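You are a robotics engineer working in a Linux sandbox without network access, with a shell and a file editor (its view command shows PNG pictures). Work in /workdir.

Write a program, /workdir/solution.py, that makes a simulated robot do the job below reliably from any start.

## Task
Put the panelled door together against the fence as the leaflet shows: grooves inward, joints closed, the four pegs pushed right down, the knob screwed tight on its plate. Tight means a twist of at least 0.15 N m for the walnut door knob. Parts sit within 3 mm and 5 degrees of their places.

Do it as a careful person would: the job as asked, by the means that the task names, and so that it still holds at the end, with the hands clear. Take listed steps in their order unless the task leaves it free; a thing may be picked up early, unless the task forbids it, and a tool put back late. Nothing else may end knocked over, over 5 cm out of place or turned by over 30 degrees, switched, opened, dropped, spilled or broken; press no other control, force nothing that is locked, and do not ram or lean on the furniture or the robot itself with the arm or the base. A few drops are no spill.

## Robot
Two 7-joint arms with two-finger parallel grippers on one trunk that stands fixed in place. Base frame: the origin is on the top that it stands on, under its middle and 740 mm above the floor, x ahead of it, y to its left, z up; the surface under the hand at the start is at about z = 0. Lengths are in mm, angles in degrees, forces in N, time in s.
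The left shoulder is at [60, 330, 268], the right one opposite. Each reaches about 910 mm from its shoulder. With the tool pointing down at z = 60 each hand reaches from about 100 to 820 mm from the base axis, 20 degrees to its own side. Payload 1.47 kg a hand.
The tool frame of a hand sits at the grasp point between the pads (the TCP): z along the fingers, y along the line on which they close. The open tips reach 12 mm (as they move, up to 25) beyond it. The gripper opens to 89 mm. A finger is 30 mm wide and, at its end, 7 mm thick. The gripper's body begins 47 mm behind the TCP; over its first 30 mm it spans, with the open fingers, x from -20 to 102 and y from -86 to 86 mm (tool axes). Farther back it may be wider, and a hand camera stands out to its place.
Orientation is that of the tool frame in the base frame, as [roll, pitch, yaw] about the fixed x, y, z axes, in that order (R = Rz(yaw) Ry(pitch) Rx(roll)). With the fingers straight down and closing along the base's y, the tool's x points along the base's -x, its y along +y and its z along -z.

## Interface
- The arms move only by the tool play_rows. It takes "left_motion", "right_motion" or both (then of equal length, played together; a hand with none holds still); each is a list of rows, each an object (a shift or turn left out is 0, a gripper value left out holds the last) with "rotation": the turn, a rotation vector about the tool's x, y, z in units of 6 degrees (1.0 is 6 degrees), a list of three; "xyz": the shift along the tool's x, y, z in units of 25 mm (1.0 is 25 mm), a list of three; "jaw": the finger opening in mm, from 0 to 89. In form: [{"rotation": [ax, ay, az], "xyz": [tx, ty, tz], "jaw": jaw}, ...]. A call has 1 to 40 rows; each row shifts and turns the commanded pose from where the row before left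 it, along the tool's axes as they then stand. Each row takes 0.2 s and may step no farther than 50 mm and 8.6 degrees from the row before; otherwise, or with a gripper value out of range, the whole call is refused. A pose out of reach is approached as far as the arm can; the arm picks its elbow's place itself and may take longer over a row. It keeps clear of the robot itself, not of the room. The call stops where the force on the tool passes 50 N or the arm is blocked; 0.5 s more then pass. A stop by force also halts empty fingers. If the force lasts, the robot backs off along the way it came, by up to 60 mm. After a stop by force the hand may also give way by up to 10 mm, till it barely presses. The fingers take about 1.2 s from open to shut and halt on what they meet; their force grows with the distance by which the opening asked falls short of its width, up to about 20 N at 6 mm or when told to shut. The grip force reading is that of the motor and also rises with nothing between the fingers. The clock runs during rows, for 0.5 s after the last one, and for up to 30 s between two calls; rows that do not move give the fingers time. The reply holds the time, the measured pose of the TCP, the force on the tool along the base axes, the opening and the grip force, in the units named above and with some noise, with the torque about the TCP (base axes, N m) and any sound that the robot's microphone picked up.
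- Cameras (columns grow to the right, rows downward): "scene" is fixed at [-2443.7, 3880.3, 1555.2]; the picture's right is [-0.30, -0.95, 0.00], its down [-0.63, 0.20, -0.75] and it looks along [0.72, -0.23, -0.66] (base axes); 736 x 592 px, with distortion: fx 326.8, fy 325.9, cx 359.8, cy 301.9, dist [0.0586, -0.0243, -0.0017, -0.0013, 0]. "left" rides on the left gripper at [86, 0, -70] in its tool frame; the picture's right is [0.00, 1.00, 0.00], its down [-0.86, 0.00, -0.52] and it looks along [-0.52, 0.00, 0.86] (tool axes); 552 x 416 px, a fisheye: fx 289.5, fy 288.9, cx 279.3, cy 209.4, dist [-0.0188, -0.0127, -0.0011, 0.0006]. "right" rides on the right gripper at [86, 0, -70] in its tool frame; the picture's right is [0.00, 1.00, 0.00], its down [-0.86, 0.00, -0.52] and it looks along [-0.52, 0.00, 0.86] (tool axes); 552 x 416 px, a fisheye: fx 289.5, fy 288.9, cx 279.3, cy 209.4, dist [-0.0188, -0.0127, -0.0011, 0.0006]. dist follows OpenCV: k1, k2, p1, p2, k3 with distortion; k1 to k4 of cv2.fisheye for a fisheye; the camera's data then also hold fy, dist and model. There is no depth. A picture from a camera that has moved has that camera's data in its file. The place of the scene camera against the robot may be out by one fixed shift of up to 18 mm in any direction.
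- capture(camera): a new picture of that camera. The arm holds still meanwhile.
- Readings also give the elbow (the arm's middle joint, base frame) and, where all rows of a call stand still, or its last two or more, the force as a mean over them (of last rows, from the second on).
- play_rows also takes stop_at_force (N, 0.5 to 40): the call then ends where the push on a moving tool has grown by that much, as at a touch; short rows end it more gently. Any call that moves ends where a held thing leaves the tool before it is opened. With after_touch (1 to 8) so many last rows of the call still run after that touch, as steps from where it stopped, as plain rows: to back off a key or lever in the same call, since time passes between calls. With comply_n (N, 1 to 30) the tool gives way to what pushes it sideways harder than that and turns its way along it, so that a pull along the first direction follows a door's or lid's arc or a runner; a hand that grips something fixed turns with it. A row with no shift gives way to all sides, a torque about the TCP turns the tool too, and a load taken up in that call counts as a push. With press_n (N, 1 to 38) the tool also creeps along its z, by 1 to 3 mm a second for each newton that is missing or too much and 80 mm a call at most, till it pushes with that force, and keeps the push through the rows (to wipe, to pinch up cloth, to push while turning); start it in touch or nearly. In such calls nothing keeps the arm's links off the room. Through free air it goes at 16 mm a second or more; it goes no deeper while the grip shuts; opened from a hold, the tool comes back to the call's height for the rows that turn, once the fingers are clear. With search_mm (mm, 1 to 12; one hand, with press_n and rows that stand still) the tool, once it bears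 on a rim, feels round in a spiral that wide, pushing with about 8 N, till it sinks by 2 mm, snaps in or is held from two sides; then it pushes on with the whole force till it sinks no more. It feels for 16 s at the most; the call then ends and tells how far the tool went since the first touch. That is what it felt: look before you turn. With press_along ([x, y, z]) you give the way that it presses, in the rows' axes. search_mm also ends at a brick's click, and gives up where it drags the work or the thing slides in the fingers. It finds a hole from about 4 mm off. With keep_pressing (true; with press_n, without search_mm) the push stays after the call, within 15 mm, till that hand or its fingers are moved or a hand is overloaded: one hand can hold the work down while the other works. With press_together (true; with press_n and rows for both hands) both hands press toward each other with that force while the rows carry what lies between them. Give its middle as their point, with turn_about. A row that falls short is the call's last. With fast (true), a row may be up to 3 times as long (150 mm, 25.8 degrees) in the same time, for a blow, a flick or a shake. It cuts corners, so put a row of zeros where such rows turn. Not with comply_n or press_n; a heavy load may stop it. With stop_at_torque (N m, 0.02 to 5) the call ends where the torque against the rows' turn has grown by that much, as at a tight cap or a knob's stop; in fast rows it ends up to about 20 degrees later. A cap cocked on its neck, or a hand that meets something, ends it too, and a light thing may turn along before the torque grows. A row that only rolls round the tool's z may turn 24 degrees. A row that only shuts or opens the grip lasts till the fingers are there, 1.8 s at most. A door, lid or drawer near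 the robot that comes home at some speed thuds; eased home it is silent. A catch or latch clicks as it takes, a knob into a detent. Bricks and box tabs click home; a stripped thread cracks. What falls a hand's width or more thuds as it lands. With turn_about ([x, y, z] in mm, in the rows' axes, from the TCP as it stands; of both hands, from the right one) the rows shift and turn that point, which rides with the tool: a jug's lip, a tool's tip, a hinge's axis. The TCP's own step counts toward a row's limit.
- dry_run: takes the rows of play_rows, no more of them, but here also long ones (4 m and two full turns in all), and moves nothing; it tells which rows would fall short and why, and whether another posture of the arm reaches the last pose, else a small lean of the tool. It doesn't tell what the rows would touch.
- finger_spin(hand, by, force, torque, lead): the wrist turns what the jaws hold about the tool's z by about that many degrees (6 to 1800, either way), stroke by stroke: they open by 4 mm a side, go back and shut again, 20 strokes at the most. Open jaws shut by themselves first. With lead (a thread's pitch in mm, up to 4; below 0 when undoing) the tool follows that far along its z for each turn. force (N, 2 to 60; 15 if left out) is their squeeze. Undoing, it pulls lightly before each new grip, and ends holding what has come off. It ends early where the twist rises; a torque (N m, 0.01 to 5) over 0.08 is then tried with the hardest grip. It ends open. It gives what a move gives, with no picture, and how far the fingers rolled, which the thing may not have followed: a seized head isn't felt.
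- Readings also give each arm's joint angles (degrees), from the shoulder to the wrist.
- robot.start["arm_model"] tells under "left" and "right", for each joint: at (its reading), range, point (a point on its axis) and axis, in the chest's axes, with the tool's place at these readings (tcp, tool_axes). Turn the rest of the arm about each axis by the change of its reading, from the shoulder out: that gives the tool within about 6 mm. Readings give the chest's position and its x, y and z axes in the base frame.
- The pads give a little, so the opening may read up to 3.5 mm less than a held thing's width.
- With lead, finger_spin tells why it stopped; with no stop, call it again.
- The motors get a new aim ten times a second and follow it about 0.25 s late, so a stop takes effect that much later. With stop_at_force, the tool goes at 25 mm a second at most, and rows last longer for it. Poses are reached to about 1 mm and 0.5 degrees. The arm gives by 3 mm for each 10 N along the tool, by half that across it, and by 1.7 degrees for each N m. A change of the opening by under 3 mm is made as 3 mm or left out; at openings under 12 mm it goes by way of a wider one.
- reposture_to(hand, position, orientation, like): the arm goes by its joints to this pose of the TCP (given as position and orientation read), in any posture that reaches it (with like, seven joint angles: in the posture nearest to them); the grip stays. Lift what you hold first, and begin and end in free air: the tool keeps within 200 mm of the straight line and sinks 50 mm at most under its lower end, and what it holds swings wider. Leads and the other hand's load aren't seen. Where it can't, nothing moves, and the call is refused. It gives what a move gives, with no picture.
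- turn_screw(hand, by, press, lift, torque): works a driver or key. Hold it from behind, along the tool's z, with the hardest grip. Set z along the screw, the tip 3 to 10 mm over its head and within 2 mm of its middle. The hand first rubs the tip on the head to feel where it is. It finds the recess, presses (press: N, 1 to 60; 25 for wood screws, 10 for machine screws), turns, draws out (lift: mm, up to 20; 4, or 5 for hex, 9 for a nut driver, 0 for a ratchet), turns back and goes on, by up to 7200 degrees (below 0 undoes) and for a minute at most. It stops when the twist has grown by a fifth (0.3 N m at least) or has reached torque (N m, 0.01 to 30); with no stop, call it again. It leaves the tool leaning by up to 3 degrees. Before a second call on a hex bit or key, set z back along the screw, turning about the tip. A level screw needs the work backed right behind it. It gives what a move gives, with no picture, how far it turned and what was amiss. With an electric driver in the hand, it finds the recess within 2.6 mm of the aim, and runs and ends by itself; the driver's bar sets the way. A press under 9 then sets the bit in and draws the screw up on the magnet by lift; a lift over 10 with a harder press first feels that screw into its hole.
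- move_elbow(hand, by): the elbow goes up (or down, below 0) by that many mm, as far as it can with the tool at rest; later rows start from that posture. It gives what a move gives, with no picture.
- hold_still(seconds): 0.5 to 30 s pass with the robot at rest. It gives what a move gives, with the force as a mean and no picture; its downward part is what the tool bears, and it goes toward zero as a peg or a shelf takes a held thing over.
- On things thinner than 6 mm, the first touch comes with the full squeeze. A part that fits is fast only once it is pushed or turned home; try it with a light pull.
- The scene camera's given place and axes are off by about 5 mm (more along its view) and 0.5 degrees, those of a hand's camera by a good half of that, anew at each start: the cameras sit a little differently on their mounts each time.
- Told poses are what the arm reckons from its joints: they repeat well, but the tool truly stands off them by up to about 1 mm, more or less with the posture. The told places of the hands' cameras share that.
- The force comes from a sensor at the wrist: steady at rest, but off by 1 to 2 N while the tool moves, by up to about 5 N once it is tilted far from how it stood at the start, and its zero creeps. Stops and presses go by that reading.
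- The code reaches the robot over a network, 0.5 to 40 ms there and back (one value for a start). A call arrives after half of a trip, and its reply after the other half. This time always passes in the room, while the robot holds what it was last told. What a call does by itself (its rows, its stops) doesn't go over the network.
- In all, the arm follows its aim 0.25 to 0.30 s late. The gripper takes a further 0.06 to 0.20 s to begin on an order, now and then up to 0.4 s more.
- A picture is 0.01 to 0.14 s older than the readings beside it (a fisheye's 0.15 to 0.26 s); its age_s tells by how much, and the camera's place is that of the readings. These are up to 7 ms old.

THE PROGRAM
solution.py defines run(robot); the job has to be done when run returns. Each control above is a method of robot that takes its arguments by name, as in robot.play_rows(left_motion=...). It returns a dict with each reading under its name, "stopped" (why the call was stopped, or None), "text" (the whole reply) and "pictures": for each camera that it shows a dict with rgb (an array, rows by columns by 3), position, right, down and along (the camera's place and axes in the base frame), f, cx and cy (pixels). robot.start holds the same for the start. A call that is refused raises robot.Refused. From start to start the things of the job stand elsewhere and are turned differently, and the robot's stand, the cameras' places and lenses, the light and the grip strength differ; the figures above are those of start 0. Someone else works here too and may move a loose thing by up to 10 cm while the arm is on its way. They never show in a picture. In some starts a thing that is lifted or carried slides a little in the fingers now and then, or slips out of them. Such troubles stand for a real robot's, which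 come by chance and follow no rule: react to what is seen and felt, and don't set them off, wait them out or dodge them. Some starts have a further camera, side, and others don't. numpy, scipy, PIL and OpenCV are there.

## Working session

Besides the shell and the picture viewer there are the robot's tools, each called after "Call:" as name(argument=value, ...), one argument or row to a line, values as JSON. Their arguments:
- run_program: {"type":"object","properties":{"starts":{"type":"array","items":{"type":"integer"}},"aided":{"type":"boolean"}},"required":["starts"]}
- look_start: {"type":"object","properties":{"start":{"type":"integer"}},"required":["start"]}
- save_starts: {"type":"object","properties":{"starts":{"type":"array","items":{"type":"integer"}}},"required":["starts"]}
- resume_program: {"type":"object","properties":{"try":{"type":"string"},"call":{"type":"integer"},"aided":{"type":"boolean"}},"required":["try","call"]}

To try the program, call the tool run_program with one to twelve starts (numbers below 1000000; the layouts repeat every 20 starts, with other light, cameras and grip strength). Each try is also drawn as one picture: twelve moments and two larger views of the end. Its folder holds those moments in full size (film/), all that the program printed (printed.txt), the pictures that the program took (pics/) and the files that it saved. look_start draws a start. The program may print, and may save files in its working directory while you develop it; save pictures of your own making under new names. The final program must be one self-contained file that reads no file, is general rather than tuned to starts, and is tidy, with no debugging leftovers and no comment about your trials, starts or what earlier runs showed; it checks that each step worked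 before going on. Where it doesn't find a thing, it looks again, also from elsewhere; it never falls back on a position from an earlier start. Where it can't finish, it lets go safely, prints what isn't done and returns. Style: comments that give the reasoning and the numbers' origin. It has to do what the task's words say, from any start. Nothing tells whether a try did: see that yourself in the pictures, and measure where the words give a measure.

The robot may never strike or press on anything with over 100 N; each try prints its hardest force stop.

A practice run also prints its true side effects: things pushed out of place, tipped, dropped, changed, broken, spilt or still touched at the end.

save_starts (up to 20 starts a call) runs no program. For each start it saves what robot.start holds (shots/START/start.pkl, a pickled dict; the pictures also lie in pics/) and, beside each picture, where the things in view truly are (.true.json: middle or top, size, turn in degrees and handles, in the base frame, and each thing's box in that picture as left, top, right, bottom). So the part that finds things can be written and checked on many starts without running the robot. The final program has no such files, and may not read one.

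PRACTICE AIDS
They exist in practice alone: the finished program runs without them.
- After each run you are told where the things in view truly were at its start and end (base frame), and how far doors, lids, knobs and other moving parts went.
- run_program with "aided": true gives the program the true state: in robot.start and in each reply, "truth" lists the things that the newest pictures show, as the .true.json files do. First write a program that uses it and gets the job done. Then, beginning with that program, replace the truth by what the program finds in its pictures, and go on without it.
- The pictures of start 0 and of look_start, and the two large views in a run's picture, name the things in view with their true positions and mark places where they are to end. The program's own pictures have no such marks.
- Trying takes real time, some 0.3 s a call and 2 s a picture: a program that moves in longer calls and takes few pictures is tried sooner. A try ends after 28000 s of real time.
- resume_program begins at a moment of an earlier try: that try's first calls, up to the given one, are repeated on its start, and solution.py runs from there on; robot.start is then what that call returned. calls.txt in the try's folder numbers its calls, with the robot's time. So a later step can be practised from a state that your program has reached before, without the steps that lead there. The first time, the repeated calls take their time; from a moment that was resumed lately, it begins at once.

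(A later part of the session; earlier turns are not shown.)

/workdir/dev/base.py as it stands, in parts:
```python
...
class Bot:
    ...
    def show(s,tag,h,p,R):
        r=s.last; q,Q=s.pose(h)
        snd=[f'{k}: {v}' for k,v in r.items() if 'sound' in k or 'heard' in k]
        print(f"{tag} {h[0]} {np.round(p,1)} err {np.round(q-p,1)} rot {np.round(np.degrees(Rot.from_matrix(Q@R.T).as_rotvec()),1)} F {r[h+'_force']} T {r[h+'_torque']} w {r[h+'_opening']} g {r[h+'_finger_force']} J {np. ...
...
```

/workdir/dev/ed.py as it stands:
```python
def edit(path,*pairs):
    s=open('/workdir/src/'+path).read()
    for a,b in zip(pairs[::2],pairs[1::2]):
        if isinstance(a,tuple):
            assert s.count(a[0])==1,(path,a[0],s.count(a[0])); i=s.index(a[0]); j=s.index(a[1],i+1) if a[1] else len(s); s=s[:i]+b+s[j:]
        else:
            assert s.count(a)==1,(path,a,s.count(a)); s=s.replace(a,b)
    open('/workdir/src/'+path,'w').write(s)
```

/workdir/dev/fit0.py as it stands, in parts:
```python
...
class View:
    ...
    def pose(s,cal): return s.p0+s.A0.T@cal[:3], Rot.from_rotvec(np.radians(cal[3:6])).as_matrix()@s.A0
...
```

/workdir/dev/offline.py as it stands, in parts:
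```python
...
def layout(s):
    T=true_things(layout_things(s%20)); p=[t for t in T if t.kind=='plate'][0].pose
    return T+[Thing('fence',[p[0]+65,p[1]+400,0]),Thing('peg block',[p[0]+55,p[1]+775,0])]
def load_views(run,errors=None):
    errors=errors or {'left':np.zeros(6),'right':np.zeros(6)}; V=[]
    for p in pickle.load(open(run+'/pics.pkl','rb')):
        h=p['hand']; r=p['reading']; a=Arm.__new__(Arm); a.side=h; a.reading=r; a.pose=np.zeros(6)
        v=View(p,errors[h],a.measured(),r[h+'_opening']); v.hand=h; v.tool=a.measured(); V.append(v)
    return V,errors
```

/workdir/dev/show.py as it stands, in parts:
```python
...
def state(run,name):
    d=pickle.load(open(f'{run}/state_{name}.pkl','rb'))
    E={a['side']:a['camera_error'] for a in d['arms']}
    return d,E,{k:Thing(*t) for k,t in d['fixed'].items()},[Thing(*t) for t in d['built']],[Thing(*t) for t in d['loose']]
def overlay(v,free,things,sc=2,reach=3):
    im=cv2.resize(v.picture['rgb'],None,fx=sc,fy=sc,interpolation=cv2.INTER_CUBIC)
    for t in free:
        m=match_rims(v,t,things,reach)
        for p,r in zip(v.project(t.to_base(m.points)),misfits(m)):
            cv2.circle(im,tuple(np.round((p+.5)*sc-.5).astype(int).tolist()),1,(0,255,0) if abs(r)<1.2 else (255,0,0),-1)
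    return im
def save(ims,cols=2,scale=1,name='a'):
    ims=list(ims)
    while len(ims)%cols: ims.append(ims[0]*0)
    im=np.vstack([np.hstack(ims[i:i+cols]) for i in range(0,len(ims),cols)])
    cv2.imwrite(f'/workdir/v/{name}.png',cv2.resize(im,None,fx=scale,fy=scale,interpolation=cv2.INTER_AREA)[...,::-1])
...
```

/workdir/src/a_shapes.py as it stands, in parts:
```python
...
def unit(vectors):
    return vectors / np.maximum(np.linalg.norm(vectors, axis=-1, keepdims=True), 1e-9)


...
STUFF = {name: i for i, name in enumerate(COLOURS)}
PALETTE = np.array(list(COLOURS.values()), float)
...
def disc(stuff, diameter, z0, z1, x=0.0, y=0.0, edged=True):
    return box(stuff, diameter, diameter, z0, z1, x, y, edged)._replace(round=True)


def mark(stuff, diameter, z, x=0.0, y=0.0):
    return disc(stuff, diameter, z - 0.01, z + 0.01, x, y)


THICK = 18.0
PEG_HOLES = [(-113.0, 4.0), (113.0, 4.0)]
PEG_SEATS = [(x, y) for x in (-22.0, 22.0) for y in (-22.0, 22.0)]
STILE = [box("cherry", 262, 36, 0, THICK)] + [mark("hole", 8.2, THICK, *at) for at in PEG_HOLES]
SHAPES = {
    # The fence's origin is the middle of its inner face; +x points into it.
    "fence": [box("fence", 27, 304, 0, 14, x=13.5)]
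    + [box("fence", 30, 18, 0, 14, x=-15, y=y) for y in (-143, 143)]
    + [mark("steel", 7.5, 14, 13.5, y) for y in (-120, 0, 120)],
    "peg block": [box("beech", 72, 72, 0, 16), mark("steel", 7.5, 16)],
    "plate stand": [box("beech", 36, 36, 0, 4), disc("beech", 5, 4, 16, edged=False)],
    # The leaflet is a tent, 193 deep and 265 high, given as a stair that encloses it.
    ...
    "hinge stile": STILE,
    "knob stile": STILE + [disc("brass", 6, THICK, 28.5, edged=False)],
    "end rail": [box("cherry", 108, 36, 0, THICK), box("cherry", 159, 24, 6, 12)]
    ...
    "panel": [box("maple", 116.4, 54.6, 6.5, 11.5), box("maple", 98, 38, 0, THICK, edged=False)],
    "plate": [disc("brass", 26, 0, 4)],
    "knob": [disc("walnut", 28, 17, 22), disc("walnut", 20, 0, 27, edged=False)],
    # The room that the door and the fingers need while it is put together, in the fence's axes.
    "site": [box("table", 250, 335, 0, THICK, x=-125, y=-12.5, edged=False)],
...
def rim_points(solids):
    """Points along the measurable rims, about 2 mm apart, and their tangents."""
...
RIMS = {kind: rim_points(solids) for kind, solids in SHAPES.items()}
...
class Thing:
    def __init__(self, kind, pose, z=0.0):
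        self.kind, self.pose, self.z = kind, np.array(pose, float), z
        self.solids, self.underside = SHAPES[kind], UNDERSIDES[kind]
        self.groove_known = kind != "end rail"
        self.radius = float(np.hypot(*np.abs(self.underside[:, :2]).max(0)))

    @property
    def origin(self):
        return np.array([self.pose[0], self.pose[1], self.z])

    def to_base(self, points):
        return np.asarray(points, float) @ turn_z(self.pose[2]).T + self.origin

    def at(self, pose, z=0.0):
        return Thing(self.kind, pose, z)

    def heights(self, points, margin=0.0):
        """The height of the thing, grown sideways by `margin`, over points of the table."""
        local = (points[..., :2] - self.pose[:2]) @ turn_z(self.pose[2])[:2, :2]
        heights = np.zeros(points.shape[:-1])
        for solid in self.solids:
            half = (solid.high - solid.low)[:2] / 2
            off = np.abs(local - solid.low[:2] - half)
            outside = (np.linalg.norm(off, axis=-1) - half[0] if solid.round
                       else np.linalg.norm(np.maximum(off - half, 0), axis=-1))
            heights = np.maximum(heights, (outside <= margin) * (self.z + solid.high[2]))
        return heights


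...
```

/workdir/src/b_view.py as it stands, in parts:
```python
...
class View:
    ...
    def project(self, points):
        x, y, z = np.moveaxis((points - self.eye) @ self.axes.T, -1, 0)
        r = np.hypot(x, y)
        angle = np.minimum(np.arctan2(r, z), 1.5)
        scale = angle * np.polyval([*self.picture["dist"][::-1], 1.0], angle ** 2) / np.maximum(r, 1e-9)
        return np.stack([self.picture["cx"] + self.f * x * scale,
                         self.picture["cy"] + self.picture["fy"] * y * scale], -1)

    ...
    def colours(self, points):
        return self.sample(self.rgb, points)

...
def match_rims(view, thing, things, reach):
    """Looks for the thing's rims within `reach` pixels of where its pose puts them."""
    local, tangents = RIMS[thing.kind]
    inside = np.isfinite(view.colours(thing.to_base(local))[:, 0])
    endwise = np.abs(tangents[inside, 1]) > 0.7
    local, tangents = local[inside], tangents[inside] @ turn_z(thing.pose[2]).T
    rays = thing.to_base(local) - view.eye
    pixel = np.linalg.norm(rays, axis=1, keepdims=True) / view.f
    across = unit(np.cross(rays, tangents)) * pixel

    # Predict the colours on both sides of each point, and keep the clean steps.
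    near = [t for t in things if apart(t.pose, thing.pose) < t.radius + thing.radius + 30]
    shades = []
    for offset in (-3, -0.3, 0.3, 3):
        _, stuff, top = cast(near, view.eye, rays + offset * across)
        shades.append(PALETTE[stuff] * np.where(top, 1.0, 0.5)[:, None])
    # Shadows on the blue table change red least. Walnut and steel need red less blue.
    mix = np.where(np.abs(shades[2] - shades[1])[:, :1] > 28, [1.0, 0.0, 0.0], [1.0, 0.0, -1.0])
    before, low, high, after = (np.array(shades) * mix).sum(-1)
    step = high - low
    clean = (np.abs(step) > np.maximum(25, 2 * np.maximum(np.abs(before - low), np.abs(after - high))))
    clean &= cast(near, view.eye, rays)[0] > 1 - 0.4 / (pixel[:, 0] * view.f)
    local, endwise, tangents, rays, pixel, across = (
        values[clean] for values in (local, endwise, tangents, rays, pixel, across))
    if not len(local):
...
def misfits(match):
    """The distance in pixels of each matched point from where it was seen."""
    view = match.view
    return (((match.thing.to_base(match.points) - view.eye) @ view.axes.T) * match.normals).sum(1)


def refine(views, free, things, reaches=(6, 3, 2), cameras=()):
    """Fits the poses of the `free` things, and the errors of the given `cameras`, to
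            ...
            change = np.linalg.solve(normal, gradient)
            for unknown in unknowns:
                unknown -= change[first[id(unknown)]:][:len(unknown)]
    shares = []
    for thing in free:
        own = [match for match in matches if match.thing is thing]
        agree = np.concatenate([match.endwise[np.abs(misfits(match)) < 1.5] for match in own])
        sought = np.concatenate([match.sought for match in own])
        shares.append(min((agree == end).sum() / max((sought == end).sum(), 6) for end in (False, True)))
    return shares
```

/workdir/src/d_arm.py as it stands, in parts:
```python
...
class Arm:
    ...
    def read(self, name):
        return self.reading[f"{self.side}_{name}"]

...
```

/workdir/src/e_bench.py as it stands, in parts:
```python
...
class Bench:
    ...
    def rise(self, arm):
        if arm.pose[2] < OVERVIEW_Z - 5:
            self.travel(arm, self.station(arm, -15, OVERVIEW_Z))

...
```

View /workdir/v/a.png

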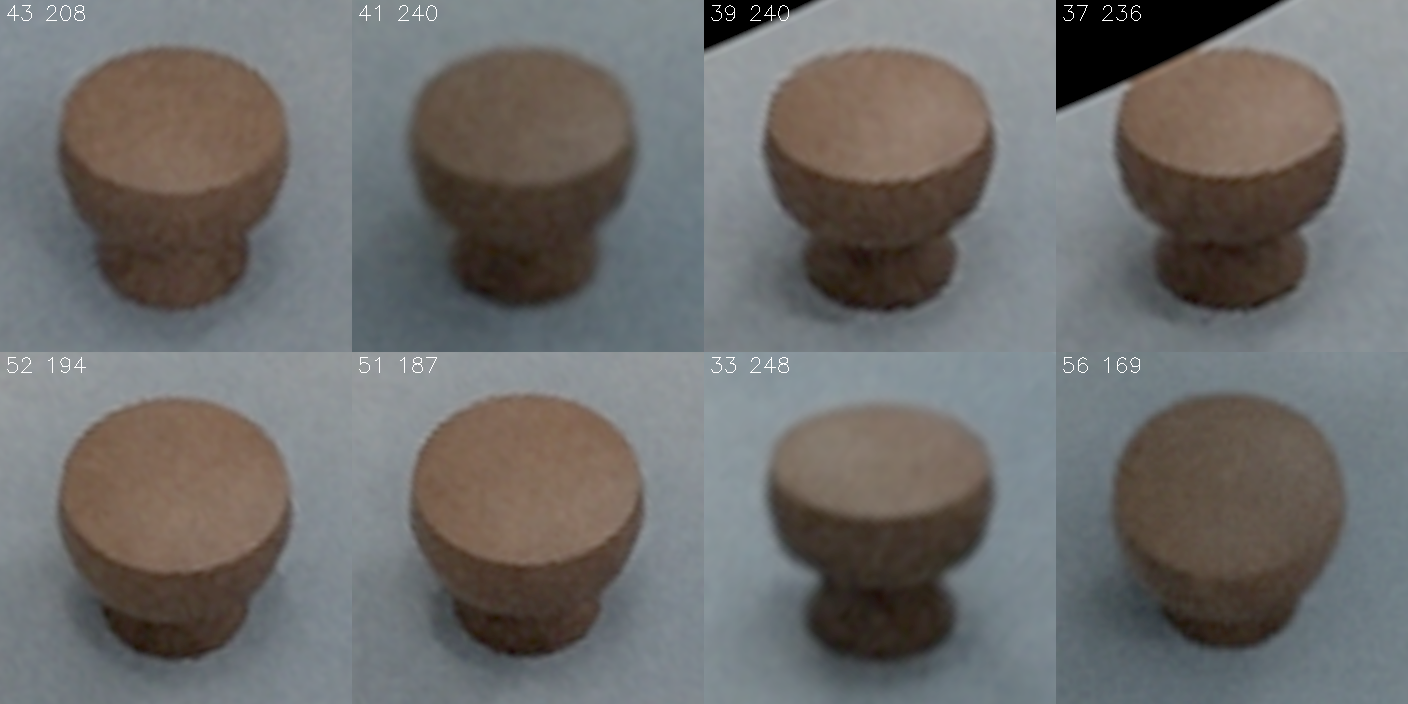

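```bash
cd /workdir; cat > dev/t.py <<'E'
exec(open('/workdir/dev/show.py').read())
d,E,fixed,built,loose=state('runs/012_start0',13)
V,_=load_views('runs/012_start0',E)
V2,_=load_views('runs/011_start0',E)
c=np.array([288.2,-202,0.])
W=[v for v in V[:30]+V2 if np.linalg.norm(v.eye-c)<260 and np.isfinite(v.colours(np.array([c+[0,0,14]]))).all()]
for d1,z1,z0,d2 in ((26.5,24.5,21,19.5),(26,25,21,19.5),(27,24,21,19),(26,24,20,19),(26,24.5,21,18.5)):
    SHAPES['knob']=[disc('walnut',28,17,z0),disc('walnut',d1,z0,z1),disc('walnut',d2,0,1.5),disc('walnut',15,0,27,edged=False),disc('walnut',24,12,17,edged=False)]
    RIMS['knob']=rim_points(SHAPES['knob']); out=[]
    for v in W:
        t=Thing('knob',c*1.); v.rise[:]=0
        s=refine([v],[t],[t],(7,3,2))[0]; m=match_rims(v,t,[t],2)
        u=unit((v.eye-c)[:2]); out.append([*t.pose[:2]-c[:2],(t.pose[:2]-c[:2])@u,s,np.std(misfits(m)),len(m.points)])
    out=np.array(out); print(d1,z1,z0,d2,out.mean(0),out.std(0))
print(out)
E
python3 dev/t.py
```

```text
26.5 24.5 21 19.5 [ 0.29  0.    0.28  1.    0.19 57.8 ] [0.27 0.4  0.36 0.01 0.04 8.13]
26 25 21 19.5 [ 0.64  0.27  0.87  1.    0.26 59.  ] [0.53 0.51 0.39 0.01 0.07 7.27]
27 24 21 19 [-0.06 -0.28 -0.33  0.98  0.25 54.2 ] [0.37 0.46 0.46 0.04 0.03 8.94]
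26 24 20 19 [-0.06 -0.26 -0.33  0.97  0.28 58.2 ] [0.31 0.47 0.4  0.07 0.08 7.57]
26 24.5 21 18.5 [ 0.26 -0.01  0.22  0.97  0.35 55.8 ] [0.29 0.38 0.36 0.04 0.07 7.9 ]
[[-0.35  0.71  0.77  1.    0.31 60.  ]
 [ 0.54 -0.25  0.29  0.97  0.24 63.  ]
 [ 0.46  0.22  0.5   1.    0.29 48.  ]
 [ 0.4   0.16  0.43  0.91  0.46 41.  ]
 [ 0.37  0.46  0.59  1.    0.41 55.  ]
 [ 0.03  0.09  0.08  0.97  0.35 57.  ]
 [ 0.05 -0.29  0.21  1.    0.33 69.  ]
 [ 0.01 -0.34 -0.13  0.88  0.44 51.  ]
 [ 0.64 -0.39 -0.5   1.    0.32 63.  ]
 [ 0.43 -0.46 -0.03  1.    0.35 51.  ]]
```

```bash
cd /workdir; python3 - <<'E'
exec(open('dev/ed.py').read())
edit('a_shapes.py',
'PEG_SEATS =','STUD, STUD_TOP = (0.0, -3.0), 28.7\nPEG_SEATS =',
'disc("brass", 6, THICK, 28.5, edged=False)','disc("brass", 5, THICK, STUD_TOP, *STUD, edged=False)',
'''    "plate": [disc("brass", 26, 0, 4)],
    "knob": [disc("walnut", 28, 17, 22), disc("walnut", 20, 0, 27, edged=False)],
''','''    "plate": [disc("brass", 26, 0, 4.2), mark("hole", 6.6, 4.2)],
    "knob": [disc("walnut", 28, 17, 21), disc("walnut", 26.5, 21, 24.3), disc("walnut", 19.5, 0, 1.5),
             disc("walnut", 24, 12, 17, edged=False), disc("walnut", 15, 0, 27, edged=False)],
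''')
E
cat > dev/t.py <<'E'
exec(open('/workdir/dev/show.py').read())
d,E,fixed,built,loose=state('runs/012_start0',13)
V,_=load_views('runs/012_start0',E)
T=built+list(fixed.values()); ims=[]
for i,k,pose,z in ((25,'plate',[375,-360,0],10),(26,'plate',[277.4,40.8,0],74.5-36.3+10),(27,'plate',[278.2,40.6,0],56.7-36.3+10),(28,'plate',[282,44,0],18),(30,'knob',[277.8,40.3,0],90.1-36),(31,'knob',[268,42,0],22)):
  for off in ([0,0,0],[2,1,0],[-2,-1,0]):
    t=Thing(k,np.add(pose,off),z); V[i].rise[:]=0
    print(i,k,refine([V[i]],[t],T+[t],(7,3,2)),t.pose-pose)
  p=V[i].project(t.origin).astype(int)*3
  ims.append(overlay(V[i],[t],T+[t],3)[p[1]-150:p[1]+200,p[0]-175:p[0]+175])
save(ims,3)
E
python3 dev/t.py
```

```text
25 plate [np.float64(0.5)] [-0.42  0.04  0.  ]
25 plate [np.float64(0.5)] [-0.42  0.05 -0.  ]
25 plate [np.float64(0.5)] [-0.43  0.04 -0.  ]
26 plate [np.float64(0.7692307692307693)] [-0.68 -0.62  0.  ]
26 plate [np.float64(0.7692307692307693)] [-0.68 -0.64 -0.  ]
26 plate [np.float64(0.7692307692307693)] [-0.68 -0.63 -0.  ]
27 plate [np.float64(0.9444444444444444)] [-0.73 -0.69 -0.  ]
27 plate [np.float64(0.9444444444444444)] [-0.73 -0.69  0.  ]
27 plate [np.float64(0.9444444444444444)] [-0.73 -0.69 -0.  ]
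28 plate [np.float64(1.0)] [-1.91 -0.76  0.  ]
28 plate [np.float64(1.0)] [-1.91 -0.75  0.  ]
28 plate [np.float64(1.0)] [-1.91 -0.76  0.  ]
30 knob [np.float64(0.47619047619047616)] [0.68 0.78 0.  ]
30 knob [np.float64(0.47619047619047616)] [0.69 0.78 0.  ]
30 knob [np.float64(0.47619047619047616)] [0.68 0.77 0.  ]
31 knob [np.float64(0.4074074074074074)] [ 0.15 -1.22 -0.  ]
31 knob [np.float64(0.4074074074074074)] [ 0.15 -1.22 -0.  ]
31 knob [np.float64(0.4074074074074074)] [ 0.15 -1.23 -0.  ]
```

View /workdir/v/a.png

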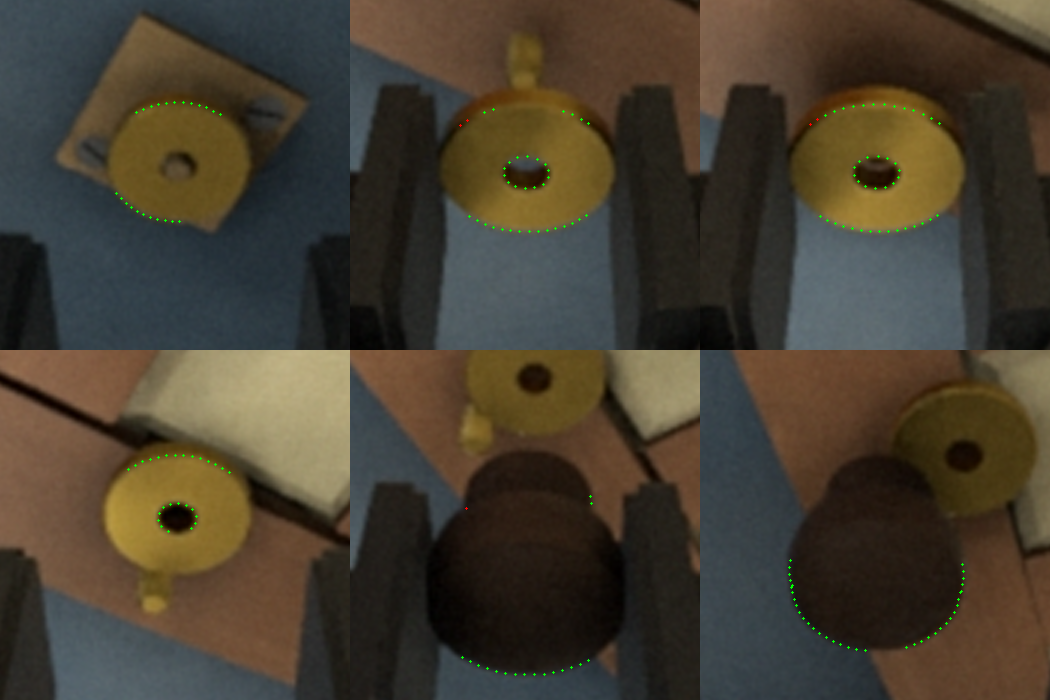

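```bash
cd /workdir; python3 - <<'E'
exec(open('dev/ed.py').read())
edit('a_shapes.py','[disc("brass", 26, 0, 4.2), mark("hole", 6.6, 4.2)]','[disc("brass", 26, 0, 4.5), mark("hole", 6.6, 4.5)]',
'disc("beech", 5, 4, 16, edged=False)','disc("beech", 5, 4, 12, edged=False)',
'''        self.groove_known = kind != "end rail"
''','''        self.groove_known, self.round = kind != "end rail", self.solids[0].round
''',
'''    def at(self, pose''','''    @property
    def top(self):
        return self.z + max(solid.high[2] for solid in self.solids)

    def at(self, pose''')
edit('b_view.py','''        shades.append(PALETTE[stuff] * np.where(top, 1.0, 0.5)[:, None])
''','''        lit = top | (stuff == STUFF["walnut"])  # the knob is rounded, and has no step in its shading
        shades.append(PALETTE[stuff] * np.where(lit, 1.0, 0.5)[:, None])
''',
'''    endwise = np.abs(tangents[inside, 1]) > 0.7
''','''    endwise = (np.abs(tangents[inside, 1]) > 0.7) & (not thing.round)
''',
'''        shares.append(min((agree == end).sum() / max((sought == end).sum(), 6) for end in (False, True)))
''','''        groups = [False] if thing.round else [False, True]
        shares.append(min((agree == end).sum() / max((sought == end).sum(), 6) for end in groups))
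''')
E
python3 dev/t.py; python3 - <<'E'
exec(open('/workdir/dev/offline.py').read())
for s in range(20):
    T=layout(s); f=[t for t in T if t.kind=='fence'][0].pose
    out=[]
    for t in T:
        r=min(np.hypot(t.pose[0]-60,t.pose[1]-y) for y in(330,-330))
        if r<245 or t.kind=='knob': out.append(f'{t.kind}({t.pose[0]:.0f},{t.pose[1]:.0f}) r{r:.0f}')
    print(s,f[:2],'; '.join(out))
E
```

```text
25 plate [np.float64(0.975)] [-0.29 -0.08  0.  ]
25 plate [np.float64(0.975)] [-0.28 -0.08 -0.  ]
25 plate [np.float64(0.975)] [-0.29 -0.09 -0.  ]
26 plate [np.float64(0.8181818181818182)] [-0.38 -0.46  0.  ]
26 plate [np.float64(0.8409090909090909)] [-0.35 -0.44  0.  ]
26 plate [np.float64(0.8181818181818182)] [-0.39 -0.46  0.  ]
27 plate [np.float64(0.9545454545454546)] [-0.44 -0.54 -0.  ]
27 plate [np.float64(0.9777777777777777)] [-0.4  -0.53  0.  ]
27 plate [np.float64(0.9772727272727273)] [-0.44 -0.54 -0.  ]
28 plate [np.float64(1.0)] [-1.75 -0.66  0.  ]
28 plate [np.float64(1.0)] [-1.75 -0.66  0.  ]
28 plate [np.float64(1.0)] [-1.76 -0.66  0.  ]
30 knob [np.float64(0.8636363636363636)] [0.73 0.75 0.  ]
30 knob [np.float64(0.8636363636363636)] [0.74 0.75 0.  ]
30 knob [np.float64(0.9047619047619048)] [0.73 0.73 0.  ]
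31 knob [np.float64(0.8837209302325582)] [ 0.16 -1.22 -0.  ]
31 knob [np.float64(0.8837209302325582)] [ 0.16 -1.22 -0.  ]
31 knob [np.float64(0.8837209302325582)] [ 0.16 -1.23 -0.  ]
0 [440.  40.] knob stile(137,156) r190; end rail(183,472) r188; panel(192,-272) r144; knob(288,-202) r261
1 [ 490. -110.] end rail(175,242) r145; panel(118,-185) r156; panel(206,-345) r147; knob(329,-462) r300
2 [ 490. -110.] panel(195,-253) r155; knob(476,-374) r418
3 [ 490. -210.] hinge stile(273,269) r222; panel(260,-445) r231; knob(424,-478) r393
4 [ 490. -210.] panel(262,-340) r202; panel(208,-493) r220; knob(370,-344) r310
5 [ 490. -160.] panel(252,-243) r211; panel(268,-429) r230; knob(413,-477) r382
6 [ 490. -160.] panel(187,-293) r132; knob(265,-361) r207
7 [ 490. -160.] end rail(256,222) r224; knob(388,-503) r371
8 [ 490. -110.] panel(158,-176) r183; panel(223,-401) r178; knob(323,-348) r264
9 [ 440. -160.] hinge stile(185,125) r240; knob stile(155,237) r133; end rail(265,339) r205; panel(248,-347) r189; panel(193,-458) r185; knob(425,-362) r366
10 [ 490. -110.] end rail(180,217) r165; knob(439,-361) r380
11 [ 490. -110.] end rail(253,395) r204; panel(222,-246) r182; panel(239,-408) r195; knob(525,-447) r479
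12 [ 490. -210.] narrow rail(293,-356) r234; panel(182,-361) r126; panel(176,-531) r232; knob(490,-442) r444
13 [ 490. -110.] panel(192,-362) r136; panel(197,-512) r228; knob(456,-454) r415
14 [ 490. -210.] panel(223,-280) r170; panel(174,-442) r160; knob(426,-410) r375
15 [440. -60.] panel(158,-155) r201; panel(200,-312) r141; panel(249,-424) r211; knob(297,-331) r237
16 [ 490. -210.] knob stile(256,255) r210; panel(202,-303) r145; panel(261,-456) r237; knob(511,-421) r460
17 [ 390. -210.] end rail(257,-214) r229; end rail(268,268) r217; panel(253,-333) r193; panel(212,-476) r211; knob(322,-485) r304
18 [440. -60.] hinge stile(137,-161) r186; end rail(227,299) r170; panel(246,-292) r190; panel(255,-370) r199; knob(418,-390) r363
19 [ 490. -110.] panel(202,-248) r164; knob(437,-418) r387
```

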